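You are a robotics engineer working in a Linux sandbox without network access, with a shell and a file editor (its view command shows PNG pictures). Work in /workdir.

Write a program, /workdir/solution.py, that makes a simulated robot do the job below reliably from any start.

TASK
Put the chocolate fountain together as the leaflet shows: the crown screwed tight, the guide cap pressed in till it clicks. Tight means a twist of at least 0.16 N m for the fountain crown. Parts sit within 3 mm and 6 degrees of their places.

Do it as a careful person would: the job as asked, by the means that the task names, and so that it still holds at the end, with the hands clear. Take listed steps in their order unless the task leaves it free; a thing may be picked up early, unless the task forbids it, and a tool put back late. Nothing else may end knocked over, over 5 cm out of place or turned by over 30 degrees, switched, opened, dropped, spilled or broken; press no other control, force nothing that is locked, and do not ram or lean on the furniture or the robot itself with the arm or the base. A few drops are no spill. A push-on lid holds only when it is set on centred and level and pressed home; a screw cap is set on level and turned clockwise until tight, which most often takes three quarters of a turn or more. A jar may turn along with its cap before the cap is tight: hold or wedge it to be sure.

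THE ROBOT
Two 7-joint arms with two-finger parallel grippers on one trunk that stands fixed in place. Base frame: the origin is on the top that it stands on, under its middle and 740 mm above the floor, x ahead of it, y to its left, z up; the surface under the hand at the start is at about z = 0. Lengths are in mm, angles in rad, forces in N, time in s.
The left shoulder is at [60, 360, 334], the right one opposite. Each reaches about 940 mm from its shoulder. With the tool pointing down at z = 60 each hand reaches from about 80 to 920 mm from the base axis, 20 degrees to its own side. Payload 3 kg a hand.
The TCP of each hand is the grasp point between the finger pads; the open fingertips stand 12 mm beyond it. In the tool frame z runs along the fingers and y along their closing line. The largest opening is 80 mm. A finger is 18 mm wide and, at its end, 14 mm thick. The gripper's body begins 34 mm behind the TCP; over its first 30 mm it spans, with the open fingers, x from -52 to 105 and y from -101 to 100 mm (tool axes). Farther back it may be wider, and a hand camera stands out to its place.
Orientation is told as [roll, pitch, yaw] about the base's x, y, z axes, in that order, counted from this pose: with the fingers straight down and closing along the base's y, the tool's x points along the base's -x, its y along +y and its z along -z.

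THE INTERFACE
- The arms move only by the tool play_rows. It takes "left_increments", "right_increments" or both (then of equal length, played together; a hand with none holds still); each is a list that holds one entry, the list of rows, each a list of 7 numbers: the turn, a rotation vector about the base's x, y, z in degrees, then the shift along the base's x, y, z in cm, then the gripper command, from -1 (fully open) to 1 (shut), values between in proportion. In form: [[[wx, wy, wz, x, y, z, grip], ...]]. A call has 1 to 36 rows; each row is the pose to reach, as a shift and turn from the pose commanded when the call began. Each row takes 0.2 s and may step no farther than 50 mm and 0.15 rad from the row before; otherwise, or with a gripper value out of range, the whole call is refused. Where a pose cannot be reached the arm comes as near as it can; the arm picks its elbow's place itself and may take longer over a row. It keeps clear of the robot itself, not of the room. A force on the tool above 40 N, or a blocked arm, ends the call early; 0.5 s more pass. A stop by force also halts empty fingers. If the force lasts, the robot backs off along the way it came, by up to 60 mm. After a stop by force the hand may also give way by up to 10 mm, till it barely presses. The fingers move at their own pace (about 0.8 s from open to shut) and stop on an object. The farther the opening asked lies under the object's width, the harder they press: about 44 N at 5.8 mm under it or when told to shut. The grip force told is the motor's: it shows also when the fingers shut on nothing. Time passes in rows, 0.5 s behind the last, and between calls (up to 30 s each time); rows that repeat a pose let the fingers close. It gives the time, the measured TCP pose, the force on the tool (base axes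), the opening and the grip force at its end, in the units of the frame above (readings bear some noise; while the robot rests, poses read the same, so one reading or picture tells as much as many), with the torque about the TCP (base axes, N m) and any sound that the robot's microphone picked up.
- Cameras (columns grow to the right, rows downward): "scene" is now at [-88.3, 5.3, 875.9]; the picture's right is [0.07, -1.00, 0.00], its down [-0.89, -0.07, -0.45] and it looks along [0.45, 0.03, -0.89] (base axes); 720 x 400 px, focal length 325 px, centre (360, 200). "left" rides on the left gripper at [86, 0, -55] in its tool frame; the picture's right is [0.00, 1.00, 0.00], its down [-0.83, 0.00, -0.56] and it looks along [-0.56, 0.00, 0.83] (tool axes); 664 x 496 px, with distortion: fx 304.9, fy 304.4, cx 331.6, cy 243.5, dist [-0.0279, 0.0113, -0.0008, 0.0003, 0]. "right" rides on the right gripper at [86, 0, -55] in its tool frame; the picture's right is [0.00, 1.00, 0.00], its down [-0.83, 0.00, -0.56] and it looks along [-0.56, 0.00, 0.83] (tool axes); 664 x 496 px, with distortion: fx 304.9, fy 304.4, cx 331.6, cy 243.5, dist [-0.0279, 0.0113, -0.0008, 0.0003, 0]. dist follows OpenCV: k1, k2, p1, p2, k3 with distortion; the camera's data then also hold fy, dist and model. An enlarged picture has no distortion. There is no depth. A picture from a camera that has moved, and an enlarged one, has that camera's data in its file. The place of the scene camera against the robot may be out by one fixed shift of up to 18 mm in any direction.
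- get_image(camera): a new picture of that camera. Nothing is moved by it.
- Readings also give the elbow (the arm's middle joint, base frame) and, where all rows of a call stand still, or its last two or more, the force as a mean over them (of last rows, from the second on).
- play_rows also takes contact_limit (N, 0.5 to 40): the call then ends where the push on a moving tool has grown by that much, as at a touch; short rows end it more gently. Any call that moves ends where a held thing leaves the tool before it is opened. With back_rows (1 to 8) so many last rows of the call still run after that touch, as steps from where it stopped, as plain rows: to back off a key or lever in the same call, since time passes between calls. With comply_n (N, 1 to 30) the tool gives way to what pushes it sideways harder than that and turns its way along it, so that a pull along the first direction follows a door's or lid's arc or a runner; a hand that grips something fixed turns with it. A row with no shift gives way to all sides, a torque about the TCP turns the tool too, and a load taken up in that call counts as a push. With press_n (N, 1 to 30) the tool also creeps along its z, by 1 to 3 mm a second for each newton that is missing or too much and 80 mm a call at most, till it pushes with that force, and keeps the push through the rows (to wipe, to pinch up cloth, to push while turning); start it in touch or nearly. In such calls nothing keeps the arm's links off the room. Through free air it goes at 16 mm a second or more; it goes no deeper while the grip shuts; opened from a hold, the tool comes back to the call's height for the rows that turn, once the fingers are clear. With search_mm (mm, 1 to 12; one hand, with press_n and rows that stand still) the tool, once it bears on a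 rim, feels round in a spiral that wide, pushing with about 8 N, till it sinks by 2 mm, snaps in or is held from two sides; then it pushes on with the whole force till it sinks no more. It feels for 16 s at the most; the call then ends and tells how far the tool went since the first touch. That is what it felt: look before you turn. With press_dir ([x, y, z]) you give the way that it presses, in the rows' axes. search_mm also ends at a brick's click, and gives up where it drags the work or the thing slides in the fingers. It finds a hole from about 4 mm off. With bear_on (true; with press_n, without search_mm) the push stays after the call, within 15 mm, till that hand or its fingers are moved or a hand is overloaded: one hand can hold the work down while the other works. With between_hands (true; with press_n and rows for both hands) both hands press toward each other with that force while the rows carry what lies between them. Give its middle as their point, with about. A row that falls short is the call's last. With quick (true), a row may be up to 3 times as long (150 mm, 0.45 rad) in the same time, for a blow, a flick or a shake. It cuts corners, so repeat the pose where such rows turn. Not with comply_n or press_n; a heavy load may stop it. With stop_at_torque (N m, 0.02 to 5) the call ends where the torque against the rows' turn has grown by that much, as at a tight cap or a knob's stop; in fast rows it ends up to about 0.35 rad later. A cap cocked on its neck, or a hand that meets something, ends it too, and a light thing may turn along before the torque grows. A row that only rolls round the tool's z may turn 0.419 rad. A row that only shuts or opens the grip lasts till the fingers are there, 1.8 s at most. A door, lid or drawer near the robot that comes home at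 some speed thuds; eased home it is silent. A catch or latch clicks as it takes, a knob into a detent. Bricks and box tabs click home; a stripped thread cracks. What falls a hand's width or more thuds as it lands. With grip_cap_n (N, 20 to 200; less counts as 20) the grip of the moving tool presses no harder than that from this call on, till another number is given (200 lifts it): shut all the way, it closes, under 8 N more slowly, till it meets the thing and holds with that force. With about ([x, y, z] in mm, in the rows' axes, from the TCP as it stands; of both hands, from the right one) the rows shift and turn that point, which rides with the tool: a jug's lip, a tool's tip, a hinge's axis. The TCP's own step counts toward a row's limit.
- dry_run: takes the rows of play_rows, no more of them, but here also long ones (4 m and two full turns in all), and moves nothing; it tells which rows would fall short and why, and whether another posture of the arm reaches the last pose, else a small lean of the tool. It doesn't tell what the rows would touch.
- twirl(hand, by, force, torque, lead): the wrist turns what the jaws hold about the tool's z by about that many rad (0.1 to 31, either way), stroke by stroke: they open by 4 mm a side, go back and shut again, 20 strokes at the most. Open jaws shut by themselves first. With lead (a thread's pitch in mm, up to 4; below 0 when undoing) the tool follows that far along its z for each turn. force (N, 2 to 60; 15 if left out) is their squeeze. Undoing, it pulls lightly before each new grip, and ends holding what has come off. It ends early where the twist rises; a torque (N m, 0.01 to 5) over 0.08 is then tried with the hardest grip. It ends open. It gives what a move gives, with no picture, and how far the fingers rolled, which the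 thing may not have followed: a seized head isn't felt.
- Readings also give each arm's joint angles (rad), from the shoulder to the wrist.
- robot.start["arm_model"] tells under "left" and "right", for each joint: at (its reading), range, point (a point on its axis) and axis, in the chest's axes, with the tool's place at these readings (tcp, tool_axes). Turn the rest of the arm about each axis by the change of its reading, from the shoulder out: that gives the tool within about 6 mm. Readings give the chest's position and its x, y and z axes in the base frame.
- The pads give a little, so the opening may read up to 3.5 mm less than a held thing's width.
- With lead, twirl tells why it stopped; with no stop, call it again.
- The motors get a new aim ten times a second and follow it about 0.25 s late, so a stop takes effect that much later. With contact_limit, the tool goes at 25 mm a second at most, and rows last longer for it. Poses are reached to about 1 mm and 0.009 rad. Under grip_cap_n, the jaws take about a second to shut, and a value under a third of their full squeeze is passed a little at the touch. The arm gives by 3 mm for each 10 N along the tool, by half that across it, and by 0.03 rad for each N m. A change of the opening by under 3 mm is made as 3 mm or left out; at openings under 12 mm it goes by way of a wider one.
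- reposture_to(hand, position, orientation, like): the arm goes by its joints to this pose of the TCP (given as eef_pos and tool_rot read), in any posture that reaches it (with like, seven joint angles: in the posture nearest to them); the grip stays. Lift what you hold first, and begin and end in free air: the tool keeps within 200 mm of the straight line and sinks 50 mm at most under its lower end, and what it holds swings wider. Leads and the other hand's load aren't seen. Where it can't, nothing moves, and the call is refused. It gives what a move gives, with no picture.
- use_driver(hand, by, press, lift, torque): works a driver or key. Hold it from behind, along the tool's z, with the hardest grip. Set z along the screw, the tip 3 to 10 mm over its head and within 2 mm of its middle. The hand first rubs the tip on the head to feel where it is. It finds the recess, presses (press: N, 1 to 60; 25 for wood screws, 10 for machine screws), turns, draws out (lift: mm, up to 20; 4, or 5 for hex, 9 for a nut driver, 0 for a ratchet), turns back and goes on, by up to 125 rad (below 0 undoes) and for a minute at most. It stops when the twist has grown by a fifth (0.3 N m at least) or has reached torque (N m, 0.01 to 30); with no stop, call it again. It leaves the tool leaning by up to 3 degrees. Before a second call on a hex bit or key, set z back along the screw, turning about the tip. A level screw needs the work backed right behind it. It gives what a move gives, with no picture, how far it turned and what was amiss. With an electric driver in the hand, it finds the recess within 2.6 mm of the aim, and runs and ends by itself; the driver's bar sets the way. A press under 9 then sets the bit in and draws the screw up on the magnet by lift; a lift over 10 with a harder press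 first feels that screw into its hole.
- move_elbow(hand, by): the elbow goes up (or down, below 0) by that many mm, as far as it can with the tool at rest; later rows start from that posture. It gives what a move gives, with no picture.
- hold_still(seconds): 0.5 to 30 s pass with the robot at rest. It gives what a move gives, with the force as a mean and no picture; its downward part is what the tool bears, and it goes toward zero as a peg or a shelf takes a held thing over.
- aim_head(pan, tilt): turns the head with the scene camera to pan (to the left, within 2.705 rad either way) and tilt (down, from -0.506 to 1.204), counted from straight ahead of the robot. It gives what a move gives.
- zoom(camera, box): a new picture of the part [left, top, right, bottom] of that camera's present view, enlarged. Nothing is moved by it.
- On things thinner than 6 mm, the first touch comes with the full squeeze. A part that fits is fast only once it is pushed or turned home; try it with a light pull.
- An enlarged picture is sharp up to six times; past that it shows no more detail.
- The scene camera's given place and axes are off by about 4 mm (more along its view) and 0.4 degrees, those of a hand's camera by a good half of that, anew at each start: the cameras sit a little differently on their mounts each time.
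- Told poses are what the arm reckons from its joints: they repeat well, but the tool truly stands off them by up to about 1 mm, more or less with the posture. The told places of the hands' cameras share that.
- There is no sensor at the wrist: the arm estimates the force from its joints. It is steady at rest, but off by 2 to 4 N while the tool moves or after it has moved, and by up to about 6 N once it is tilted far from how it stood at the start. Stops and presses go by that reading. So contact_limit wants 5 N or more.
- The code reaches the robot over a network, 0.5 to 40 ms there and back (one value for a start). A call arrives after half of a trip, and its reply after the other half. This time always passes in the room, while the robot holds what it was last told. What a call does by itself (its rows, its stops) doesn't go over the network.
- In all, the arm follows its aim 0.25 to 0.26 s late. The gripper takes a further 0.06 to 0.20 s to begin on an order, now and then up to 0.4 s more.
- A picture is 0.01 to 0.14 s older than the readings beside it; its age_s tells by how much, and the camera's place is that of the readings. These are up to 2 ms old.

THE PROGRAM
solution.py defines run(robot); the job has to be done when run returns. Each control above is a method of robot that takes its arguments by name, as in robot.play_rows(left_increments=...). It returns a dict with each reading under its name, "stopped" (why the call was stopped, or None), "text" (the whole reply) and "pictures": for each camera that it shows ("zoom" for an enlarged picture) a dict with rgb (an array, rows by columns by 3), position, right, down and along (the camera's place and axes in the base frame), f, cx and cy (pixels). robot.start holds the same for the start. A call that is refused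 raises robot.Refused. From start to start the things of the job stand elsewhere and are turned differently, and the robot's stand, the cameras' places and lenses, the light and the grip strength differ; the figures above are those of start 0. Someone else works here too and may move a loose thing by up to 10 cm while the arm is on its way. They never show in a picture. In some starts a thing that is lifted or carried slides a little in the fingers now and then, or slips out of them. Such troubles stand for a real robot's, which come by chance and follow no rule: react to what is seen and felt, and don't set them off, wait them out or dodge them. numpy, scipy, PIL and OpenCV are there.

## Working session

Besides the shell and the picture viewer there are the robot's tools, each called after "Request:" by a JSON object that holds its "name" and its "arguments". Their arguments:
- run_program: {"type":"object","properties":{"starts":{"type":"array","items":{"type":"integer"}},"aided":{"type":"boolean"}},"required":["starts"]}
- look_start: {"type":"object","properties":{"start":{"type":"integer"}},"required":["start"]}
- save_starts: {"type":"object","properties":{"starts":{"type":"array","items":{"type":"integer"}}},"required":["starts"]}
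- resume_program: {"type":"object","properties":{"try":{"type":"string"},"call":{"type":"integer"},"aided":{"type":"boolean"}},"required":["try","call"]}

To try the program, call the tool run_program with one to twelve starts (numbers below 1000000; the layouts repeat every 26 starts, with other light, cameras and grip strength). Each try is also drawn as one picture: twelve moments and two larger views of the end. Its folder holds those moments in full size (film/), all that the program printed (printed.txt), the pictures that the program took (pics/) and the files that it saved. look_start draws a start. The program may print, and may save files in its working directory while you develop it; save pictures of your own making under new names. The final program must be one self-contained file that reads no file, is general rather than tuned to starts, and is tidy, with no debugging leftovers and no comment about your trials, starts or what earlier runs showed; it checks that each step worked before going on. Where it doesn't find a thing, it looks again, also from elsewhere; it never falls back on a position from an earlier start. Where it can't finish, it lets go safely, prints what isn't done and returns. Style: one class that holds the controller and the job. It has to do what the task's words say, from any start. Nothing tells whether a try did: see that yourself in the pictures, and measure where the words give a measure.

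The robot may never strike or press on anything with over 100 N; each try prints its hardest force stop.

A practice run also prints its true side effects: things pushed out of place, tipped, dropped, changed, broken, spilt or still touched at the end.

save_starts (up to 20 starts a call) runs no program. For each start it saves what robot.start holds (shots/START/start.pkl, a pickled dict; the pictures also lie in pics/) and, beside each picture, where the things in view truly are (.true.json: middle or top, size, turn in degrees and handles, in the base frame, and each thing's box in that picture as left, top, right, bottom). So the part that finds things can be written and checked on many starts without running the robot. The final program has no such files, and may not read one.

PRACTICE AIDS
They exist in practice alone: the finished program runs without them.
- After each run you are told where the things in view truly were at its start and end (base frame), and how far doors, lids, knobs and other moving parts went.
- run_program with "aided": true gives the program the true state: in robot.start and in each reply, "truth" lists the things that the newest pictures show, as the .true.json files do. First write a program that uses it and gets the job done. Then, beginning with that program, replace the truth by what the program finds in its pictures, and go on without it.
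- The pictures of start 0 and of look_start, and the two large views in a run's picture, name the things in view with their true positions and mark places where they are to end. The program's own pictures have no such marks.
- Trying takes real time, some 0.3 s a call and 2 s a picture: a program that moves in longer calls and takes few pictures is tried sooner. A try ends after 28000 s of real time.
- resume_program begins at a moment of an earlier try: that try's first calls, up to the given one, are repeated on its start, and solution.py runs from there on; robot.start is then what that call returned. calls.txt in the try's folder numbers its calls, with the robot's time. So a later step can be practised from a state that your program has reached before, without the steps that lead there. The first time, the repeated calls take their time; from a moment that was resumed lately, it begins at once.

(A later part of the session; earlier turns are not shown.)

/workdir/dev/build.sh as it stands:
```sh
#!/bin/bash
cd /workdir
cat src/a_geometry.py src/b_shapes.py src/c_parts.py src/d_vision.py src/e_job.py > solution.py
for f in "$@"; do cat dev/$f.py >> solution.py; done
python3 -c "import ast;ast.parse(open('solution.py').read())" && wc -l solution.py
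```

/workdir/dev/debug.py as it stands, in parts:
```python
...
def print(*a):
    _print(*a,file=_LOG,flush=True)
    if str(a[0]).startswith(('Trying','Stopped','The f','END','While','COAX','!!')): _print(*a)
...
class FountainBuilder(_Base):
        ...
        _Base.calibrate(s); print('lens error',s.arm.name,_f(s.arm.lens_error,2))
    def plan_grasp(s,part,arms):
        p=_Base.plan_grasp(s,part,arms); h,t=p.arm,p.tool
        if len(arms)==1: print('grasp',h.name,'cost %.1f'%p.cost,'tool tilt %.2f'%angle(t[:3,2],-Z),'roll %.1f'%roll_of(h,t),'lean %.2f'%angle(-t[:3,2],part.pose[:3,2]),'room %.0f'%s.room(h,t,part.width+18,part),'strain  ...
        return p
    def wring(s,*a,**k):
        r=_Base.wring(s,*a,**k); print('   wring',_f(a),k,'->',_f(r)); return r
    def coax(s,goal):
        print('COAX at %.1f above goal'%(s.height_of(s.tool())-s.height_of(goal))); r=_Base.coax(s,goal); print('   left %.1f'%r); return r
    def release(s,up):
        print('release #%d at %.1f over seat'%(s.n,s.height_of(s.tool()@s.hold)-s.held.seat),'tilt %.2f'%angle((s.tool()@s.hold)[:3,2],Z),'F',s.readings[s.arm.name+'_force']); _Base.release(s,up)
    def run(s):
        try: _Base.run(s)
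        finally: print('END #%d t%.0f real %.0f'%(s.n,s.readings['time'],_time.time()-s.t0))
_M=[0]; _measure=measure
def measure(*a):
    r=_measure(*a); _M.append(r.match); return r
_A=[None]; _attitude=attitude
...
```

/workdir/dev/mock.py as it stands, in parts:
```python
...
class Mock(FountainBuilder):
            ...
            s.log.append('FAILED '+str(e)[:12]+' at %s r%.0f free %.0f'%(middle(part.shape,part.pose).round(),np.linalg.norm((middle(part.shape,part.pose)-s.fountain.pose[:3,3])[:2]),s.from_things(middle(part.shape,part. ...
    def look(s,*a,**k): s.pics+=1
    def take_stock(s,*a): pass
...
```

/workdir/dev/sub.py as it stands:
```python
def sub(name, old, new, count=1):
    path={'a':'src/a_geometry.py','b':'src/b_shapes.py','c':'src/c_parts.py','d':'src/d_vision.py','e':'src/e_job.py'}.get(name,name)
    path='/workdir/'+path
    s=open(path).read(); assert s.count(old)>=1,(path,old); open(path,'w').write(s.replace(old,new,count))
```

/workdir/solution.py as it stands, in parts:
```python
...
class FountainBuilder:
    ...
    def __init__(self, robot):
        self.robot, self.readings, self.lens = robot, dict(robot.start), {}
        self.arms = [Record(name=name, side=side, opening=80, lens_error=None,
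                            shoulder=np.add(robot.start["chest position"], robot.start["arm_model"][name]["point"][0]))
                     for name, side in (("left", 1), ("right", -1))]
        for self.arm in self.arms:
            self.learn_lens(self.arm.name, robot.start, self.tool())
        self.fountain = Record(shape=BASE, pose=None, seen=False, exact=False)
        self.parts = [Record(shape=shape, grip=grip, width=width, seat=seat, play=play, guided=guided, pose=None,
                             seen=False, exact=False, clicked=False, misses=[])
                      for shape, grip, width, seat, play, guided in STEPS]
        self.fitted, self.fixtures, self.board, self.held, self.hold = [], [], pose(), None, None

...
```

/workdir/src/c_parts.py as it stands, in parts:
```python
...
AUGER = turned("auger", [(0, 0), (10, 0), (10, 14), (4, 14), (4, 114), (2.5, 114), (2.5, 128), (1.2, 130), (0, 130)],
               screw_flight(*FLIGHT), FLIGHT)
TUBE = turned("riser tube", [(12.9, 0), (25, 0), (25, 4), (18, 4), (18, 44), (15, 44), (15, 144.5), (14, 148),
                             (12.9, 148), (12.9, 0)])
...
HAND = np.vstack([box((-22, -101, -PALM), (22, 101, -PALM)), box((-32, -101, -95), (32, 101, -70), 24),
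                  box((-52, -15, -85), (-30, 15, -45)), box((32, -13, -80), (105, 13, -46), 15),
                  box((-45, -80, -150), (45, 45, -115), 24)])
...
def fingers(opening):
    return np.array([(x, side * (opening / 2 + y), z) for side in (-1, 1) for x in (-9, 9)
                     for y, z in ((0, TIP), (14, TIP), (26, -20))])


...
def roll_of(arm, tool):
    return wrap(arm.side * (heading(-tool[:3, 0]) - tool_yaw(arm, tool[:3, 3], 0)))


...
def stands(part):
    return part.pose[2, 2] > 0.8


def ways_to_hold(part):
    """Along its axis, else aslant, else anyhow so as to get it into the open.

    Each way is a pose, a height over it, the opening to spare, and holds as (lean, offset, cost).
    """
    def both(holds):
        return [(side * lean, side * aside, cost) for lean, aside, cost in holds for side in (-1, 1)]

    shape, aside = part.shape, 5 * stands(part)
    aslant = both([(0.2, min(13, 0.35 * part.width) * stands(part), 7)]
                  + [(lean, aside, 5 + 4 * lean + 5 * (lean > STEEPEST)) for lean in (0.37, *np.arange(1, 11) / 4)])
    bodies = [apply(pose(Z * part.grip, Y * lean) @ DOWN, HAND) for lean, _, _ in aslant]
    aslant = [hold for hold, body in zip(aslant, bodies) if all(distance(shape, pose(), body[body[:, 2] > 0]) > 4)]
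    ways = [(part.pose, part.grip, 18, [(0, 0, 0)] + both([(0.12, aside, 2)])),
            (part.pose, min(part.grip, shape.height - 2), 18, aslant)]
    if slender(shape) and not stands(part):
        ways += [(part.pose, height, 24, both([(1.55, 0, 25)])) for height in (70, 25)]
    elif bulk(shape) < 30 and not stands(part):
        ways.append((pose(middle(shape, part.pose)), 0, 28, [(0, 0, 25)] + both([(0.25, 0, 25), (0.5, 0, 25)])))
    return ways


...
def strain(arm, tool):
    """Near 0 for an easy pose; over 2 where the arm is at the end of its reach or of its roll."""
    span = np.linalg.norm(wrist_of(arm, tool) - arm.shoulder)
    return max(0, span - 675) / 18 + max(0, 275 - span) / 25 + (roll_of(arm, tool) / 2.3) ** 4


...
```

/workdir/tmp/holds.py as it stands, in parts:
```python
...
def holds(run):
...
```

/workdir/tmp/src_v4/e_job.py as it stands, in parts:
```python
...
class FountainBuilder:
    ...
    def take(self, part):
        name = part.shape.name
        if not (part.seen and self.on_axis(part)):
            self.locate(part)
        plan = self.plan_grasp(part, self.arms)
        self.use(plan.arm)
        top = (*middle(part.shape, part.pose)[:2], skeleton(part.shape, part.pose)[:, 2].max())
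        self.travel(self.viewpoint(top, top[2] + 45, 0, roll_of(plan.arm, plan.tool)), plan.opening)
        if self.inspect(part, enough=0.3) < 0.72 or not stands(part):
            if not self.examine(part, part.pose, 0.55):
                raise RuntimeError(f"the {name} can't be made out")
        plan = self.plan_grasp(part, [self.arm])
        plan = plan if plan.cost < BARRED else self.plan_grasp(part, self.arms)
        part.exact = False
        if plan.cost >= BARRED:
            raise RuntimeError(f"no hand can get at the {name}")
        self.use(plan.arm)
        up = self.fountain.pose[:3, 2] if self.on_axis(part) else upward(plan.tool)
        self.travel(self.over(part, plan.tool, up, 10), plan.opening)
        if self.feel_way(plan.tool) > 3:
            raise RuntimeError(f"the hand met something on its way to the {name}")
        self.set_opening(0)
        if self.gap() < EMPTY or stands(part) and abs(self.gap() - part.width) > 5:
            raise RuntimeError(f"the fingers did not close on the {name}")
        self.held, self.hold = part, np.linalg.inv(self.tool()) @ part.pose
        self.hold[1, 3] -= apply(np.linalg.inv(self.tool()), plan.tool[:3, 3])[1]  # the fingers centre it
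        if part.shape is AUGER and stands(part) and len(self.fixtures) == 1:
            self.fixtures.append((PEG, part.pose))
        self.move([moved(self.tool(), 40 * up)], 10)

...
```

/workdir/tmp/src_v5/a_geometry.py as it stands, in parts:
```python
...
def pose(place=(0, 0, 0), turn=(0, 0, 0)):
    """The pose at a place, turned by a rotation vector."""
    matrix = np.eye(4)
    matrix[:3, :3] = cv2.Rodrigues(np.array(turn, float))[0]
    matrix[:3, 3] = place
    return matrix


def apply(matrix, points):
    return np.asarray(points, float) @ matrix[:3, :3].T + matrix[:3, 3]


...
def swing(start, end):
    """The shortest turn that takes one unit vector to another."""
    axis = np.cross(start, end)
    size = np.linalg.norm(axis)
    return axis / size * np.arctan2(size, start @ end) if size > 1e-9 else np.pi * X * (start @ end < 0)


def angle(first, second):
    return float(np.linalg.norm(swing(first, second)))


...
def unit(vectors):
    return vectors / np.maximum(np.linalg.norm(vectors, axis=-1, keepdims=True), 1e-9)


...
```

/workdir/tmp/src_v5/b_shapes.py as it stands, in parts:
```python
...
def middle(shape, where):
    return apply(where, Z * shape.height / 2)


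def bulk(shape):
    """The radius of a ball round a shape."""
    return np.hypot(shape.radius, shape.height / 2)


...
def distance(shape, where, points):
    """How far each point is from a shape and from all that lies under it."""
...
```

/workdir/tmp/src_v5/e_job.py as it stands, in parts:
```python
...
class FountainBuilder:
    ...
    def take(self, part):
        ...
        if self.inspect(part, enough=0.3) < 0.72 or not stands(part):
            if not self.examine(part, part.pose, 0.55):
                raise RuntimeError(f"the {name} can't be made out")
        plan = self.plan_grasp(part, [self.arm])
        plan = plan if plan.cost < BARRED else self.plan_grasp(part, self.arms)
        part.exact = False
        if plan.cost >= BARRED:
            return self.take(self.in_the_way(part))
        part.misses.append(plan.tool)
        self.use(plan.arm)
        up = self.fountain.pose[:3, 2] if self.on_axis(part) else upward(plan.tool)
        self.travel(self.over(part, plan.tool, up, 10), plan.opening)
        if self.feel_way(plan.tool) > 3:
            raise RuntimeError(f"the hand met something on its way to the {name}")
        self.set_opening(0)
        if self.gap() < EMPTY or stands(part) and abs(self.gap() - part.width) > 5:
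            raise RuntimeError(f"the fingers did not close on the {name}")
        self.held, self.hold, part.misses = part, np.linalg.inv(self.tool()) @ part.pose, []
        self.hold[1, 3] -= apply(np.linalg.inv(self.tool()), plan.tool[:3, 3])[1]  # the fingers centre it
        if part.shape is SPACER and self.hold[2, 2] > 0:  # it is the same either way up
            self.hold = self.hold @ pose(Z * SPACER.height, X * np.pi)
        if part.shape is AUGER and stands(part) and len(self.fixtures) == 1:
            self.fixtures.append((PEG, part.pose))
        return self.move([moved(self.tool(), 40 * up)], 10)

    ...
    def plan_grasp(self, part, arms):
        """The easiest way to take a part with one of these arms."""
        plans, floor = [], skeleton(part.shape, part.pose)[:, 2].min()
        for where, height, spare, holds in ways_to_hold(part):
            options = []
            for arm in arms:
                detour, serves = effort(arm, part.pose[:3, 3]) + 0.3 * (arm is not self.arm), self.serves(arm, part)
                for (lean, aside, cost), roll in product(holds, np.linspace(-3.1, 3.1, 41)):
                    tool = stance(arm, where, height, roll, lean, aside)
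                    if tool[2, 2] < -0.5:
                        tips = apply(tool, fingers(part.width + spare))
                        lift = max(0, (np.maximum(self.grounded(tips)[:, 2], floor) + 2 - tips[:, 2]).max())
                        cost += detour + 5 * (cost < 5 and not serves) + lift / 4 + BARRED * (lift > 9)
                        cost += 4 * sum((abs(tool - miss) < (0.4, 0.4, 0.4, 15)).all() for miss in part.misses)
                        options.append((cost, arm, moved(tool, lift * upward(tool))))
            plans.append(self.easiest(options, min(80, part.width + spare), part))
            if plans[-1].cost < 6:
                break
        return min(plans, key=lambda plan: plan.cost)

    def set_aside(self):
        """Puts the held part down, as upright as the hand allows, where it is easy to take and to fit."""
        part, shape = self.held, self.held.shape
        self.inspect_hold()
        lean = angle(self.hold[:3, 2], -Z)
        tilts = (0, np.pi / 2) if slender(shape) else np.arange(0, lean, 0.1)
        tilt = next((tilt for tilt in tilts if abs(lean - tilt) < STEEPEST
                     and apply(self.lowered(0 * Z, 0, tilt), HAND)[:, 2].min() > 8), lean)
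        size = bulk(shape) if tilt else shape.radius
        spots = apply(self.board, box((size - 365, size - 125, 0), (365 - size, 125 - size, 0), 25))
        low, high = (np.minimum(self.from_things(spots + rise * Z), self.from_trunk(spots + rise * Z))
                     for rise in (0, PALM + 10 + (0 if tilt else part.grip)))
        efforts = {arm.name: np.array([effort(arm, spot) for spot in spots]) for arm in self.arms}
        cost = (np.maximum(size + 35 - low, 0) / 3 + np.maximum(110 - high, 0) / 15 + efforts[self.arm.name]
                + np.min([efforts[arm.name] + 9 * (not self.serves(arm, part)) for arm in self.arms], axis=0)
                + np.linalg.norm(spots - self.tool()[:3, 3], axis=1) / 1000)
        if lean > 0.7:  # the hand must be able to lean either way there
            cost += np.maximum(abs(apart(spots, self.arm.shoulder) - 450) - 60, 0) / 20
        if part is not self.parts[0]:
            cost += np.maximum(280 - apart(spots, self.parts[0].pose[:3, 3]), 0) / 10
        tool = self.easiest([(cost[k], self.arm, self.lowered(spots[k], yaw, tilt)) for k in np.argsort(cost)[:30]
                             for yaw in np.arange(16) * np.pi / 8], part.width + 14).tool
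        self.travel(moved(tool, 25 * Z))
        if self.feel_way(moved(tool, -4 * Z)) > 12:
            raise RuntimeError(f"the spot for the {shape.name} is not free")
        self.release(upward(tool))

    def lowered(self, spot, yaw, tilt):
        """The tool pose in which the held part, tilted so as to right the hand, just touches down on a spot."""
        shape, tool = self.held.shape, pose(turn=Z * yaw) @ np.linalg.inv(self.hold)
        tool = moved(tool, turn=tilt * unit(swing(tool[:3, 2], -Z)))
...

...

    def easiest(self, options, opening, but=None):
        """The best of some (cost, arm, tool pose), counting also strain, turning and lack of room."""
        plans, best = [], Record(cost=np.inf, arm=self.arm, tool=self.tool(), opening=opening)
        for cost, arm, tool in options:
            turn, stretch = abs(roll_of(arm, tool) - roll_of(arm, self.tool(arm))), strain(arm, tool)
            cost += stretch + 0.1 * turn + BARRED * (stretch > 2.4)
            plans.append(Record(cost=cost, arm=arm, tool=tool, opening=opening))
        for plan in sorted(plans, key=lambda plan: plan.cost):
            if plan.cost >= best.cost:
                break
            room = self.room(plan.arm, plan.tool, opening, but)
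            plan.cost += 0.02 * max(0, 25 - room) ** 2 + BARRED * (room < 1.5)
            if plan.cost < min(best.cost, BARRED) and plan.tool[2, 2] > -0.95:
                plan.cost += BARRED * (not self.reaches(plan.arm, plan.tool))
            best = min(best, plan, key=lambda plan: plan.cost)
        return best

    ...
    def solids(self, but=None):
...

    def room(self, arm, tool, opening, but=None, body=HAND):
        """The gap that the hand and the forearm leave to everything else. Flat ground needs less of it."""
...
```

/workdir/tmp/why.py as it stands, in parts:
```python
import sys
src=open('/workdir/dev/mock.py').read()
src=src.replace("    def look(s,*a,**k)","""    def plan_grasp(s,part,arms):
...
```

```bash
cd /workdir; export OMP_NUM_THREADS=1; cat tmp/f0.txt tmp/f1.txt | awk '/^[0-9]+ t/{n=$1} /does not|FAILED the/{print n": "$0}' | cut -c1-120; cat tmp/holds.py
```

```text
32:    riser tube T92: R16 >[ 566 -315]t1.6 R15 >[ 570 -315]t1.6 R15 >[ 570 -315]t1.6 R15 >[ 570 -315]t1.6 R15 >[ 570 -3
34:    auger T92: R20!13 >[ 486 -145]t1.6 R20!12 >[ 482 -147]t1.6 R20 >[ 482 -148]t1.6 R20 >[ 482 -148]t1.6 R20 >[ 482 -
38:    auger T92: R16 >[ 575 -254]t1.6 R18 >[ 571 -245]t1.6 R18 >[ 571 -245]t1.6 R18 >[ 571 -245]t1.6 R18 >[ 571 -245]t1
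42:    drive coupling T80: WAYR R >[414 199] L20!5 >[522 176]t1.2 L20 >[523 200]t1.2 L15 >[522 200]t1.0 L15 >[522 200]t1
46:    auger T92: R18!11 >[ 561 -266]t1.6 R18 >[ 564 -265]t1.6 R18 >[ 564 -265]t1.6 R18 >[ 564 -265]t1.6 R18 >[ 564 -265
48:    drive coupling T80: L13!1 >[503 246]t0.8 L13 >[503 246]t0.8 L12 >[503 246]t0.8 L13 >[503 246]t0.8 L12 >[503 246]t
48:    auger T92: R16 >[ 604 -226]t1.6 R16 >[ 604 -234]t1.6 R15 >[ 604 -235]t1.6 R15 >[ 604 -235]t1.6 R15 >[ 604 -235]t1
__n=__name__; __name__='x'
exec(open('/workdir/tmp/tops.py').read()); __name__=__n
def holds(run):
    L=open('/workdir/runs/%s/log.txt'%run).read().split('\n'); errs={}; arm=None; out=[]
    for i,l in enumerate(L):
        if l.startswith('lens error'): errs[l.split()[2]]=np.array(l.split('[')[1][:-1].split(),float)
        if l.startswith('grasp'): arm=l.split()[1]
        if l.startswith('hold') and 'in hand' in L[i+1]:
            mh=re.match(r'hold #(\d+) t\d+ (.*?) \[(.*?)\] tilt (\S+) yaw (\S+) m\[(.*?)\]',l)
            m=re.search(r'in hand \[(.*?)\] was \[(.*?)\] axis \[(.*?)\] gap (\S+)',L[i+1]); a,b,ax=[np.array(x.split(),float) for x in m.groups()[:3]]
            shape=NAMES[mh.group(2).split()[0]]; call=int(mh.group(1))
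            views=[pic(run,c,errs.get(arm)) for c in ([call-1,call] if shape is AUGER else [call])]
            j=json.load(open('/workdir/runs/%s/pics/000_%s.json'%(run,arm))); mount=DOWN[:3,:3].T@np.column_stack([j['right'],j['down'],j['along']])
            # zoom axes are turned towards the box; recover the tool from the logged hold instead
            place=np.array(mh.group(3).split(),float); tool=np.eye(4); tool[:3,:3]=views[0].axes@mount.T; tool[:3,3]=place-tool[:3,:3]@a
            ax=np.radians(ax); axis=tool[:3,:3]@np.array([*ax,-np.sqrt(1-ax@ax)]); yaw=np.radians(float(mh.group(5)))
            where=pose(place,swing(Z,axis))@pose(turn=Z*yaw); gap=float(m.group(4))
            for v in views: v.solids=[(FINGER,tool@pose((0,side*(gap/2+8),-PALM))) for side in (-1,1)]
            e=re.search(r'ERR \[(.*?)\] tilt (\S+)',l)
            out.append(Record(run=run,call=call,shape=shape,views=views,tool=tool,where=where,m=float(mh.group(6)),was=b,err=np.array(e.group(1).split(),float) if e else None,tilt=float(mh.group(4)),cam=apply(np.linalg.inv(tool),views[0].eye)))
    return out
if __name__=='__main__':
    for r in holds('035_start107')+holds('034_start118'):
        f=refine(r.views,r.shape,r.where,(1,1,0.015,0.1),0.6)
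        print(r.call,r.shape.name,r.cam.round(1),'tilt %.1f %.1f'%(r.tilt,np.degrees(angle(r.where[:3,2],Z))),r.m,'%.2f'%f.match,(f.pose-r.where)[:3,3].round(1))
```

```bash
cd /workdir; export OMP_NUM_THREADS=1; cat > tmp/why2.py <<'EOF'
import sys
src=open('/workdir/dev/mock.py').read()
src=src.replace("    def look(s,*a,**k)","""    def plan_grasp(s,part,arms):
        s.rec=[]; p=FountainBuilder.plan_grasp(s,part,arms)
        if len(arms)==1 and part.shape in (AUGER,TUBE) and not stands(part):
            print('WHY',part.shape.name,middle(part.shape,part.pose).round(),'axis',part.pose[:3,2].round(2),'base',s.fountain.pose[:2,3].round(),'cost %.1f'%p.cost,file=sys.stderr)
            for opts,op in s.rec[1:2]:
                L=[]
                for c,arm,t in opts:
                    lean=angle(-t[:3,2],part.pose[:3,2])
                    if lean<1.3:
                        body=apply(t,HAND); fing=apply(t,fingers(op))
                        L.append((round(c+strain(arm,t),1),'lean %.2f'%lean,'roll %.1f'%roll_of(arm,t),'room',round(s.room(arm,t,op,part),1),arm.name[0],'tilt %.2f'%angle(t[:3,2],-Z),'floor %.0f'%(body[:,2].min()-12),[(sh.name[:6],round(distance(sh,w,body).min()),round(distance(sh,w,fing).min())) for sh,w in s.solids(part) if min(distance(sh,w,body).min(),distance(sh,w,fing).min())<5]))
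                for l in sorted(L)[:5]: print('  ',l,file=sys.stderr)
        return p
    def easiest(s,o,op,but=None):
        getattr(s,'rec',[]).append((o,op)); return FountainBuilder.easiest(s,o,op,but)
    def look(s,*a,**k)""")
exec(src)
EOF
python3 tmp/why2.py fall 32 38 2>&1 | cut -c1-200 | awk 'NR<=20 || (NR>50 && NR<80)'
```

```text
WHY auger [ 356. -143.   24.] axis [ 0.91  0.41 -0.03] base [504. -29.] cost 20.2
   (np.float64(10.5), 'lean 0.75', 'roll -0.9', 'room', np.float64(-79.8), 'l', 'tilt 0.86', 'floor -32', [('founta', 0, 44), ('riser ', 4, 65)])
   (np.float64(11.2), 'lean 0.75', 'roll 2.2', 'room', np.float64(0.0), 'l', 'tilt 0.86', 'floor 7', [('founta', 0, 44), ('spacer', 2, 31)])
   (np.float64(11.6), 'lean 1.00', 'roll -0.9', 'room', np.float64(-11.1), 'l', 'tilt 0.61', 'floor -4', [('founta', 0, 46), ('riser ', 4, 67)])
   (np.float64(12.3), 'lean 1.00', 'roll 2.2', 'room', np.float64(0.0), 'l', 'tilt 0.61', 'floor 25', [('founta', 0, 46)])
   (np.float64(12.4), 'lean 1.25', 'roll -0.9', 'room', np.float64(0.0), 'l', 'tilt 0.36', 'floor 23', [('founta', 0, 50), ('riser ', 4, 70)])
WHY auger [ 450. -327.   24.] axis [-0.78 -0.62 -0.03] base [504. -29.] cost 12.2
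   (np.float64(10.5), 'lean 0.75', 'roll 0.2', 'room', np.float64(-52.8), 'r', 'tilt 0.86', 'floor -32', [])
   (np.float64(11.6), 'lean 1.00', 'roll 0.2', 'room', np.float64(18.3), 'r', 'tilt 0.61', 'floor -5', [])
   (np.float64(12.1), 'lean 1.25', 'roll 0.1', 'room', np.float64(69.7), 'r', 'tilt 0.36', 'floor 23', [])
   (np.float64(13.5), 'lean 0.75', 'roll -2.9', 'room', np.float64(19.9), 'r', 'tilt 0.86', 'floor 8', [])
   (np.float64(14.6), 'lean 1.00', 'roll -3.0', 'room', np.float64(63.5), 'r', 'tilt 0.61', 'floor 25', [])
WHY riser tube [667. -19.  35.] axis [-0.68  0.73 -0.03] base [504. -29.] cost 25.1
   (np.float64(8.0), 'lean 0.75', 'roll -0.9', 'room', np.float64(0.0), 'r', 'tilt 0.86', 'floor 11', [('founta', 0, 2)])
   (np.float64(8.3), 'lean 0.75', 'roll -1.1', 'room', np.float64(0.0), 'r', 'tilt 0.86', 'floor 10', [('founta', 0, 3)])
   (np.float64(8.6), 'lean 0.75', 'roll -0.8', 'room', np.float64(-4.1), 'r', 'tilt 0.87', 'floor 11', [('founta', 0, 1)])
   (np.float64(8.8), 'lean 0.75', 'roll 2.2', 'room', np.float64(-72.0), 'r', 'tilt 0.86', 'floor -29', [('founta', 0, 2)])
   (np.float64(9.0), 'lean 1.00', 'roll -0.9', 'room', np.float64(-0.9), 'r', 'tilt 0.61', 'floor 28', [('founta', 0, 2)])
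WHY riser tube [ 557. -242.   34.] axis [-0.15  0.99 -0.03] base [504. -29.] cost 16.0
   (np.float64(8.0), 'lean 0.75', 'roll -0.6', 'room', np.float64(-6.5), 'r', 'tilt 0.86', 'floor 10', [('founta', 0, 66)])
   auger T92: L18 >[ 501 -287]t1.6 R12 >[ 462 -383] R 
   riser tube T92: R16 >[ 566 -315]t1.6 R15 >[ 570 -315]t1.6 R15 >[ 570 -315]t1.6 R15 >[ 570 -315]t1.6 R15 >[ 570 -315]t1.6 R15 >[ 570 -315]t1.6 riser tube FAILED the riser tu at [ 557. -242.   34.] r
   large tier T105: large tier FAILED no hand can  at [633.  64.  64.] r159 free 79 
   spacer PAN T90: R*16!2 >[ 446 -340]t1.1 R7 >[ 449 -349]t0.3 R 
   middle tier T105: L10 >[446 268]t0.3 L 
   spacer T90: R12 >[ 547 -274]t0.3 R 
   small tier T105: R15!-7 >[ 551 -282]t0.3 R 
   crown T80: R5 >[ 611 -225] R 
   guide cap T105: L*20!4 >[543 172]t1.6 L10 >[509 172]t0.4 L | room 2 small tier right [603, -114, 46] | strain 2.2 middle tier left [433, 167, 161] 
WHY auger [ 404. -152.   24.] axis [-0.68  0.73 -0.03] base [507.  -9.] cost 29.2
   (np.float64(9.7), 'lean 0.75', 'roll -0.9', 'room', np.float64(-94.2), 'r', 'tilt 0.86', 'floor 7', [('leafle', -35, 24), ('founta', 0, 47)])
   (np.float64(10.8), 'lean 0.75', 'roll 2.2', 'room', np.float64(-91.3), 'r', 'tilt 0.86', 'floor -31', [('leafle', -35, 27), ('founta', 0, 45)])
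   (np.float64(10.8), 'lean 1.00', 'roll -0.9', 'room', np.float64(-67.3), 'r', 'tilt 0.61', 'floor 25', [('leafle', -19, 28), ('founta', 0, 46)])
   (np.float64(11.2), 'lean 0.75', 'roll 2.3', 'room', np.float64(-99.6), 'r', 'tilt 0.86', 'floor -31', [('leafle', -47, 22), ('founta', 0, 50)])
   (np.float64(11.6), 'lean 1.25', 'roll -0.9', 'room', np.float64(-41.7), 'r', 'tilt 0.36', 'floor 39', [('leafle', -7, 31), ('founta', 0, 46)])
WHY auger [ 514. -275.   24.] axis [-0.93 -0.37 -0.03] base [507.  -9.] cost 20.2
   (np.float64(9.9), 'lean 0.75', 'roll 0.6', 'room', np.float64(-79.0), 'r', 'tilt 0.86', 'floor -32', [('riser ', 0, 30)])
   (np.float64(10.9), 'lean 1.00', 'roll 0.6', 'room', np.float64(-10.3), 'r', 'tilt 0.61', 'floor -4', [('riser ', 0, 34)])
   (np.float64(11.5), 'lean 0.75', 'roll -2.5', 'room', np.float64(-10.7), 'r', 'tilt 0.86', 'floor 8', [('riser ', 0, 30)])
   (np.float64(11.8), 'lean 1.25', 'roll 0.6', 'room', np.float64(0.1), 'r', 'tilt 0.36', 'floor 24', [('riser ', 0, 36)])
   (np.float64(11.9), 'lean 0.75', 'roll -2.6', 'room', np.float64(-19.3), 'r', 'tilt 0.86', 'floor 8', [('riser ', 0, 33)])
WHY auger [ 514. -275.   24.] axis [-0.89 -0.46 -0.03] base [507.  -9.] cost 18.3
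   (np.float64(9.5), 'lean 0.75', 'roll 0.5', 'room', np.float64(-80.8), 'r', 'tilt 0.86', 'floor -32', [('riser ', 0, 32)])
   (np.float64(10.6), 'lean 1.00', 'roll 0.5', 'room', np.float64(-12.1), 'r', 'tilt 0.61', 'floor -5', [('riser ', 0, 35)])
   (np.float64(11.4), 'lean 0.75', 'roll -2.6', 'room', np.float64(-1.0), 'r', 'tilt 0.86', 'floor 8', [('riser ', 0, 31)])
   (np.float64(11.4), 'lean 1.25', 'roll 0.5', 'room', np.float64(0.0), 'r', 'tilt 0.36', 'floor 23', [('riser ', 0, 38)])
   (np.float64(12.6), 'lean 1.00', 'roll -2.6', 'room', np.float64(0.1), 'r', 'tilt 0.61', 'floor 25', [('riser ', 0, 35)])
WHY auger [ 514. -275.   24.] axis [-0.89 -0.46 -0.03] base [507.  -9.] cost 18.3
   (np.float64(9.5), 'lean 0.75', 'roll 0.5', 'room', np.float64(-80.8), 'r', 'tilt 0.86', 'floor -32', [('riser ', 0, 32)])
```

```bash
cd /workdir; export OMP_NUM_THREADS=1; rm -rf tmp/src_v6a; cp -r src tmp/src_v6a; python3 - <<'EOF'
exec(open('dev/sub.py').read())
sub('e','''        tool = self.easiest([(cost[k], self.arm, self.lowered(spots[k], yaw, tilt)) for k in np.argsort(cost)[:30]
                             for yaw in np.arange(16) * np.pi / 8], part.width + 14).tool
''','''        next_hold = pose(apply(self.hold, Z * part.grip), max(lean - 1.2, 0) * unit(swing(Z, -self.hold[:3, 2])))
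        body = np.vstack([HAND, apply(next_hold, HAND)]) if tilt > 0.6 else HAND  # left lying, it needs room for both
        tool = self.easiest([(cost[k], self.arm, self.lowered(spots[k], yaw, tilt)) for k in np.argsort(cost)[:30]
                             for yaw in np.arange(16) * np.pi / 8], part.width + 14, body=body).tool
''')
sub('e','def easiest(self, options, opening, but=None):','def easiest(self, options, opening, but=None, body=HAND):')
sub('e','room = self.room(plan.arm, plan.tool, opening, but)','room = self.room(plan.arm, plan.tool, opening, but, body)')
sub('tmp/why.py',"def easiest(s,o,op,but=None):","def easiest(s,o,op,but=None,body=HAND):")
sub('tmp/why.py',"easiest(s,o,op,but)","easiest(s,o,op,but,body)")
sub('tmp/why2.py',"def easiest(s,o,op,but=None):","def easiest(s,o,op,but=None,body=HAND):")
sub('tmp/why2.py',"easiest(s,o,op,but)","easiest(s,o,op,but,body)")
EOF
(python3 dev/mock.py fall 32 34 38 > tmp/a.txt 2>&1 &) ; python3 dev/mock.py fall 42 46 48 > tmp/b.txt 2>&1; sleep 5; cat tmp/a.txt tmp/b.txt | grep -E "^[0-9]|auger|tube|coupl" | cut -c1-200
```

```text
32 t737 cpu52 dry51 
   drive coupling PAN T80: drive coupling FAILED no hand can  at [481. -56.  83.] r36 free 11 
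   auger T92: L18 >[ 501 -287]t1.6 R12 >[ 462 -383] R 
   riser tube T92: R16 >[ 492 -278]t1.6 R8 >[ 536 -224] R 
34 t814 cpu39 dry81 
   drive coupling PAN T80: R*13!2 >[ 496 -384]t0.9 R12 >[ 493 -385]t0.8 R 
   auger T92: R20!13 >[ 582 -277]t1.6 R10 >[ 482 -383] R 
   riser tube T92: R15 >[ 550 -141]t1.6 R10 >[ 555 -271] R 
38 t723 cpu38 dry76 
   drive coupling T80: R12 >[ 567 -285]t0.8 R10 >[ 565 -284]t0.5 R 
   auger T92: R16 >[ 510 -340]t1.6 R12 >[ 502 -185] R 
   riser tube T92: L15 >[481 107]t1.6 L7 >[527 144] L 
42 t842 cpu57 dry81 
   drive coupling T80: WAYR R >[414 199] L20!5 >[472 251]t1.2 R12!6 >[414 -99]t0.8 R12!11 >[ 432 -317]t0.8 R15 >[ 432 -318]t1.0 R15 >[ 432 -318]t1.0 drive coupling FAILED the drive co at [ 435. -313. 
   auger T92: L12!13 >[506 222] L 
   riser tube PAN T92: L8 >[405 161] L 
   guide cap T105: R10 >[ 484 -262]t0.4 R | room 4 drive coupling left [511, -61, 30] | strain 3.6 large tier left [383, 188, 147] 
46 t709 cpu30 dry74 
   drive coupling T80: L8 >[417 227]t0.3 L 
   auger T92: R18!11 >[ 582 -259]t1.6 R10 >[ 505 -312] R 
   riser tube T92: R10 >[ 530 -224] R 
   guide cap T105: L*18 >[413 176]t1.4 L10 >[442 171]t0.5 L | room 4 spacer right [529, -48, 213] | strain 2.2 drive coupling left [398, 234, 149] 
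48 t798 cpu39 dry91 
   drive coupling T80: L13!1 >[503 246]t0.8 L13 >[503 246]t0.8 L12 >[503 246]t0.8 L13 >[503 246]t0.8 L12 >[503 246]t0.8 L13 >[503 246]t0.8 drive coupling FAILED the drive co at [508. 247.  23.] r366 f
   auger T92: R16 >[ 613 -323]t1.6 R10!3 >[ 550 -239] R 
   riser tube PAN T92: R8 >[ 529 -274] R 
   guide cap T105: R12 >[ 555 -283]t0.7 R | room 1 drive coupling left [354, -265, 37] | strain 1.3 spacer right [449, -351, 151] 
```

```bash
cd /workdir; export OMP_NUM_THREADS=1; sed -e 's/part.shape in (AUGER,TUBE)/part.shape is COUPLING/' -e "s/'lean %.2f'%lean/'lean %.2f cam %.0f'%(lean,t[:3,0]@part.pose[:3,2]*10)/" -e 's/\[:5\]: print/[:12]: print/' tmp/why2.py > tmp/why3.py; timeout 100 python3 tmp/why3.py fall 48 2>&1 | sed 's/np.float64//g' | cut -c1-200 | awk 'NR>13 && NR<=40'
```

```text
WHY drive coupling [508. 247.  23.] axis [0.96 0.22 0.17] base [ 440. -112.] cost 11.6
   ((7.7), 'lean 0.37 cam -4', 'roll 1.2', 'room', (-12.6), 'l', 'tilt 1.03', 'floor -5', [('crown', 0, 23), ('guide ', 4, 28)])
   ((8.1), 'lean 0.37 cam 4', 'roll -1.8', 'room', (-123.6), 'l', 'tilt 1.03', 'floor -49', [('crown', 0, 22), ('guide ', 4, 29)])
   ((8.3), 'lean 0.50 cam -5', 'roll 1.2', 'room', (0.4), 'l', 'tilt 0.90', 'floor 4', [('crown', 0, 23)])
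   ((8.8), 'lean 0.37 cam -4', 'roll 1.5', 'room', (-6.2), 'l', 'tilt 1.03', 'floor -2', [('crown', 0, 22)])
   ((8.8), 'lean 0.50 cam 5', 'roll -1.8', 'room', (-90.3), 'l', 'tilt 0.90', 'floor -36', [('crown', 0, 22)])
   ((9.2), 'lean 0.37 cam 4', 'roll -2.1', 'room', (-117.6), 'l', 'tilt 1.03', 'floor -47', [('crown', 2, 24)])
   ((9.5), 'lean 0.75 cam -7', 'roll 1.2', 'room', (6.2), 'l', 'tilt 0.65', 'floor 22', [])
   ((9.8), 'lean 0.50 cam 5', 'roll -2.1', 'room', (-84.5), 'l', 'tilt 0.90', 'floor -34', [])
   ((9.9), 'lean 0.75 cam 7', 'roll -1.9', 'room', (-22.2), 'l', 'tilt 0.65', 'floor -9', [('crown', 3, 23)])
   ((10.3), 'lean 1.00 cam -8', 'roll 1.2', 'room', (14.7), 'l', 'tilt 0.40', 'floor 38', [])
   ((10.8), 'lean 1.00 cam 8', 'roll -1.9', 'room', (11.4), 'l', 'tilt 0.40', 'floor 19', [])
   ((11.0), 'lean 1.25 cam -9', 'roll 1.2', 'room', (20.9), 'l', 'tilt 0.15', 'floor 45', [])
WHY drive coupling [508. 247.  23.] axis [0.96 0.22 0.17] base [ 440. -112.] cost 11.6
   ((7.7), 'lean 0.37 cam -4', 'roll 1.2', 'room', (-12.6), 'l', 'tilt 1.03', 'floor -5', [('crown', 0, 23), ('guide ', 4, 28)])
   ((8.1), 'lean 0.37 cam 4', 'roll -1.8', 'room', (-123.6), 'l', 'tilt 1.03', 'floor -49', [('crown', 0, 22), ('guide ', 4, 29)])
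   ((8.3), 'lean 0.50 cam -5', 'roll 1.2', 'room', (0.4), 'l', 'tilt 0.90', 'floor 4', [('crown', 0, 23)])
   ((8.8), 'lean 0.37 cam -4', 'roll 1.5', 'room', (-6.2), 'l', 'tilt 1.03', 'floor -2', [('crown', 0, 22)])
   ((8.8), 'lean 0.50 cam 5', 'roll -1.8', 'room', (-90.3), 'l', 'tilt 0.90', 'floor -36', [('crown', 0, 22)])
   ((9.2), 'lean 0.37 cam 4', 'roll -2.1', 'room', (-117.6), 'l', 'tilt 1.03', 'floor -47', [('crown', 2, 24)])
   ((9.5), 'lean 0.75 cam -7', 'roll 1.2', 'room', (6.2), 'l', 'tilt 0.65', 'floor 22', [])
   ((9.8), 'lean 0.50 cam 5', 'roll -2.1', 'room', (-84.5), 'l', 'tilt 0.90', 'floor -34', [])
   ((9.9), 'lean 0.75 cam 7', 'roll -1.9', 'room', (-22.2), 'l', 'tilt 0.65', 'floor -9', [('crown', 3, 23)])
   ((10.3), 'lean 1.00 cam -8', 'roll 1.2', 'room', (14.7), 'l', 'tilt 0.40', 'floor 38', [])
   ((10.8), 'lean 1.00 cam 8', 'roll -1.9', 'room', (11.4), 'l', 'tilt 0.40', 'floor 19', [])
   ((11.0), 'lean 1.25 cam -9', 'roll 1.2', 'room', (20.9), 'l', 'tilt 0.15', 'floor 45', [])
WHY drive coupling [508. 247.  23.] axis [0.96 0.22 0.17] base [ 440. -112.] cost 11.6
```

```bash
cd /workdir; export OMP_NUM_THREADS=1; python3 - <<'EOF'
exec(open('dev/sub.py').read())
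sub('e','clicked=False, misses=[])','clicked=False, tried=[])')
sub('e','part.misses.append(plan.tool)','part.tried.append(plan.tool)')
sub('e','self.held, self.hold, part.misses = part, np.linalg.inv(self.tool()) @ part.pose, []','self.held, self.hold = part, np.linalg.inv(self.tool()) @ part.pose')
sub('e','(abs(tool - miss) < (0.4, 0.4, 0.4, 15)).all() for miss in part.misses)','(abs(tool - old) < (0.4, 0.4, 0.4, 15)).all() for old in part.tried)')
sub('c','''        ways += [(part.pose, height, 24, both([(1.55, 0, 25)])) for height in (70, 25)]
    elif bulk(shape) < 30 and not stands(part):
        ways.append((pose(middle(shape, part.pose)), 0, 28, [(0, 0, 25)] + both([(0.25, 0, 25), (0.5, 0, 25)])))
''','''        ways += [(part.pose, height, 18, both([(1.55 + lean, 0, 25) for lean in (0, -0.4, 0.4, -0.8, 0.8)]))
                 for height in (70, 45, 20)]
    elif bulk(shape) < 30 and not stands(part):
        ways += [(pose(middle(shape, part.pose)), rise, 22, both([(lean, 0, 25) for lean in np.arange(5) / 4]))
                 for rise in (0, 6)]
''')
EOF
(python3 dev/mock.py fall $(seq 26 38) > tmp/f0.txt 2>&1 &) ; timeout 570 python3 dev/mock.py fall $(seq 39 51) > tmp/f1.txt 2>&1; cat tmp/f0.txt tmp/f1.txt | grep -cE "^[0-9]"
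```

```text
23
```

```bash
cd /workdir; sleep 100; cat tmp/f0.txt tmp/f1.txt | grep -cE "^[0-9]"; cat tmp/f0.txt tmp/f1.txt | awk '/^[0-9]+ t/{n=$1} /FAILED/{print n": "$0}' | cut -c1-170
```

```text
25
26:    small tier T105: small tier FAILED no hand can  at [582.  -6.  42.] r143 free 63 
27:    drive coupling T80: drive coupling FAILED no hand can  at [378.  19.  24.] r109 free 29 
27:    spacer T90: spacer FAILED no hand can  at [ 390. -164.   31.] r108 free 28 
27:    middle tier T105: middle tier FAILED no hand can  at [601. -55.  53.] r160 free 80 
28:    spacer T90: spacer FAILED no hand can  at [ 380. -117.   31.] r116 free 36 
29:    small tier T105: small tier FAILED no hand can  at [ 371. -171.   42.] r153 free 73 
30:    spacer T90: spacer FAILED no hand can  at [377. -25.  31.] r118 free 38 
30:    guide cap T105: guide cap FAILED no hand can  at [372.  -7.  25.] r125 free 45 | room 9 drive coupling right [567, -309, 92] | strain 3.3 auger right [660, 16, 83]
31:    large tier T105: large tier FAILED no hand can  at [ 588. -152.   64.] r163 free 83 
32:    large tier T105: large tier FAILED no hand can  at [633.  64.  64.] r159 free 79 
33:    large tier T105: large tier FAILED no hand can  at [ 402. -137.   64.] r148 free 68 
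33:    small tier T105: small tier FAILED no hand can  at [639.   6.  42.] r144 free 64 
36:    drive coupling PAN T80: drive coupling FAILED no hand can  at [422. -22.  84.] r43 free 12 
36:    spacer T90: spacer FAILED no hand can  at [ 345. -118.   31.] r143 free 37 
39:    drive coupling T80: drive coupling FAILED no hand can  at [ 376. -181.   23.] r112 free 32 
40:    middle tier T105: middle tier FAILED no hand can  at [395. 122.  53.] r141 free 61 
42:    small tier T105: small tier FAILED no hand can  at [369.  95.  42.] r136 free 56 
43:    auger T92: auger FAILED no hand can  at [641. -78.  24.] r163 free 83 
43:    middle tier T105: middle tier FAILED no hand can  at [379.  60.  53.] r135 free 55 
43:    small tier T105: small tier FAILED no hand can  at [606.  47.  42.] r132 free 52 
43:    guide cap T105: guide cap FAILED no hand can  at [357. -62.  25.] r140 free 51 | room 8 guide cap right [357, -62, 161] | strain 1.3 drive coupling left [393, 123,
47:    middle tier T105: middle tier FAILED no hand can  at [297. -57.  53.] r147 free 67 
48:    large tier T105: large tier FAILED no hand can  at [589. -85.  63.] r151 free 71 
51:    middle tier T105: middle tier FAILED no hand can  at [586.  46.  53.] r159 free 79 
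```

```bash
cd /workdir; export OMP_NUM_THREADS=1; (python3 dev/mock.py $(seq 0 12) > tmp/o0.txt 2>&1; python3 dev/mock.py move $(seq 26 38) > tmp/m1.txt 2>&1 ) & timeout 570 bash -c 'python3 dev/mock.py $(seq 13 25) > tmp/o1.txt 2>&1; python3 dev/mock.py move $(seq 39 51) > tmp/m2.txt 2>&1'; cat tmp/o0.txt tmp/o1.txt | cut -c1-200; grep -c . tmp/m1.txt tmp/m2.txt; grep FAILED tmp/m1.txt tmp/m2.txt | cut -c1-300
```

```text
0 t335 cpu6 dry2 R R R R R R R R R R | room 13 middle tier right [392, -38, 275] | strain 1.3 crown right [441, -29, 263] 
1 t366 cpu7 dry0 R R R L R R R R R L | room 13 middle tier right [488, -50, 275] | strain 1.5 riser tube right [386, -368, 149] 
2 t378 cpu8 dry0 R R L L R L R1!12 R L L | room 12 spacer right [453, -161, 31] | strain 1.3 crown left [448, -23, 263] 
3 t371 cpu11 dry9 R4 >[ 582 -297] R R R R R R R R R L | room 13 middle tier right [440, -23, 275] | strain 1.3 crown right [475, -59, 263] 
4 t362 cpu8 dry0 R R R L R R L L L L | room 13 middle tier right [453, -2, 275] | strain 1.3 crown left [495, -30, 263] 
5 t363 cpu7 dry0 R R R L L L R!13 L L L | room 13 middle tier left [539, -47, 275] | strain 1.3 crown left [501, -14, 263] 
6 t403 cpu13 dry23 R5 >[ 624 -189]t0.1 R R1!13 R L R5!4 >[ 473 -374] R R R L L L | room 4 spacer right [381, -32, 30] | strain 1.3 crown left [504, -29, 263] 
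7 t365 cpu7 dry0 R R R L R R R L L L | room 13 middle tier right [457, 2, 275] | strain 1.3 crown left [499, -25, 263] 
8 t359 cpu7 dry0 R R R L R R R R L L | room 13 middle tier right [437, -15, 275] | strain 1.3 crown left [474, -49, 263] 
9 t378 cpu9 dry2 R R R L R L R L L L | room 13 middle tier left [480, -21, 275] | strain 1.3 crown left [437, -47, 263] 
10 t362 cpu7 dry0 R R R L R R R R R L | room 13 middle tier right [432, 2, 275] | strain 1.5 riser tube right [378, -429, 156] 
11 t353 cpu6 dry0 R R R R R R R L L L | room 13 middle tier right [404, -61, 275] | strain 1.3 crown left [431, -103, 263] 
12 t380 cpu7 dry0 R1!13 R R L R L R R L L | room 13 drive coupling right [642, 25, 27] | strain 1.5 spacer right [379, -390, 71] 
13 t361 cpu6 dry0 R1 R R L R R R R L L | room 13 middle tier right [440, -72, 275] | strain 1.3 crown left [466, -115, 263] 
14 t391 cpu12 dry25 R5 >[ 375 -216]t0.1 R L L1 L L L L5 >[576 261] L L L L | room 13 middle tier left [363, 15, 275] | strain 2.3 drive coupling right [362, -237, 159] 
15 t409 cpu9 dry2 R R R L >[425 281] R R R R R R L >[505 225] R | room 13 middle tier right [655, -217, 272] | strain 1.3 riser tube right [389, -368, 159] 
16 t361 cpu8 dry0 R R R L L L R L L L | room 13 middle tier left [527, 74, 275] | strain 1.3 crown left [493, 38, 263] 
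17 t382 cpu10 dry17 R5 >[ 610 -177]t0.1 R R R R R1 L R L L L | room 13 middle tier left [525, 19, 275] | strain 1.6 riser tube right [384, -342, 140] 
18 t375 cpu7 dry0 L L R L L1 L R R R L | room 10 spacer left [483, -222, 73] | strain 1.3 crown right [457, -81, 263] 
19 t381 cpu8 dry0 R R R >[ 585 -154] L L R R R R L1 L | room 13 middle tier right [594, 157, 275] | strain 2.1 spacer right [363, -356, 71] 
20 t380 cpu12 dry21 R5 >[ 393 -334]t0.1 R R R L R R R L L L | room 13 middle tier right [453, -2, 275] | strain 1.5 drive coupling right [382, -360, 172] 
21 t335 cpu6 dry0 R R R R R R R R R R | room 11 spacer right [521, -273, 77] | strain 2.2 spacer right [521, -273, 71] 
22 t368 cpu7 dry0 R R R L L L R L1 L L | room 13 middle tier left [484, -89, 275] | strain 1.3 crown left [440, -112, 263] 
23 t365 cpu7 dry2 R R R L R R R R L L | room 13 middle tier right [483, -70, 275] | strain 1.3 crown left [441, -97, 263] 
24 t329 cpu8 dry0 R R R R R R R R R R | room 13 middle tier right [435, -43, 275] | strain 1.5 riser tube right [382, -408, 156] 
25 t361 cpu8 dry0 R R R R R L R R L L | room 13 middle tier left [534, -53, 275] | strain 1.3 crown left [495, -84, 263] 
tmp/m1.txt:13
tmp/m2.txt:13
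tmp/m2.txt:43 t361 cpu11 dry0 R1 R R L spacer FAILED no hand can  at [383. -68.  22.] r119 free 39 L R L L L | room 13 middle tier left [525, 19, 275] | strain 1.3 crown left [490, -17, 263] 
```

```bash
cd /workdir; dev/build.sh; awk 'length>120{print FILENAME": "FNR": "length}' solution.py; python3 -m pyflakes solution.py 2>&1 | head; grep -nE "open\(|truth|debug|TODO" solution.py; rm -rf tmp/src_v6b; cp -r src tmp/src_v6b
```

```text
1397 solution.py
python3.13: No module named pyflakes
```

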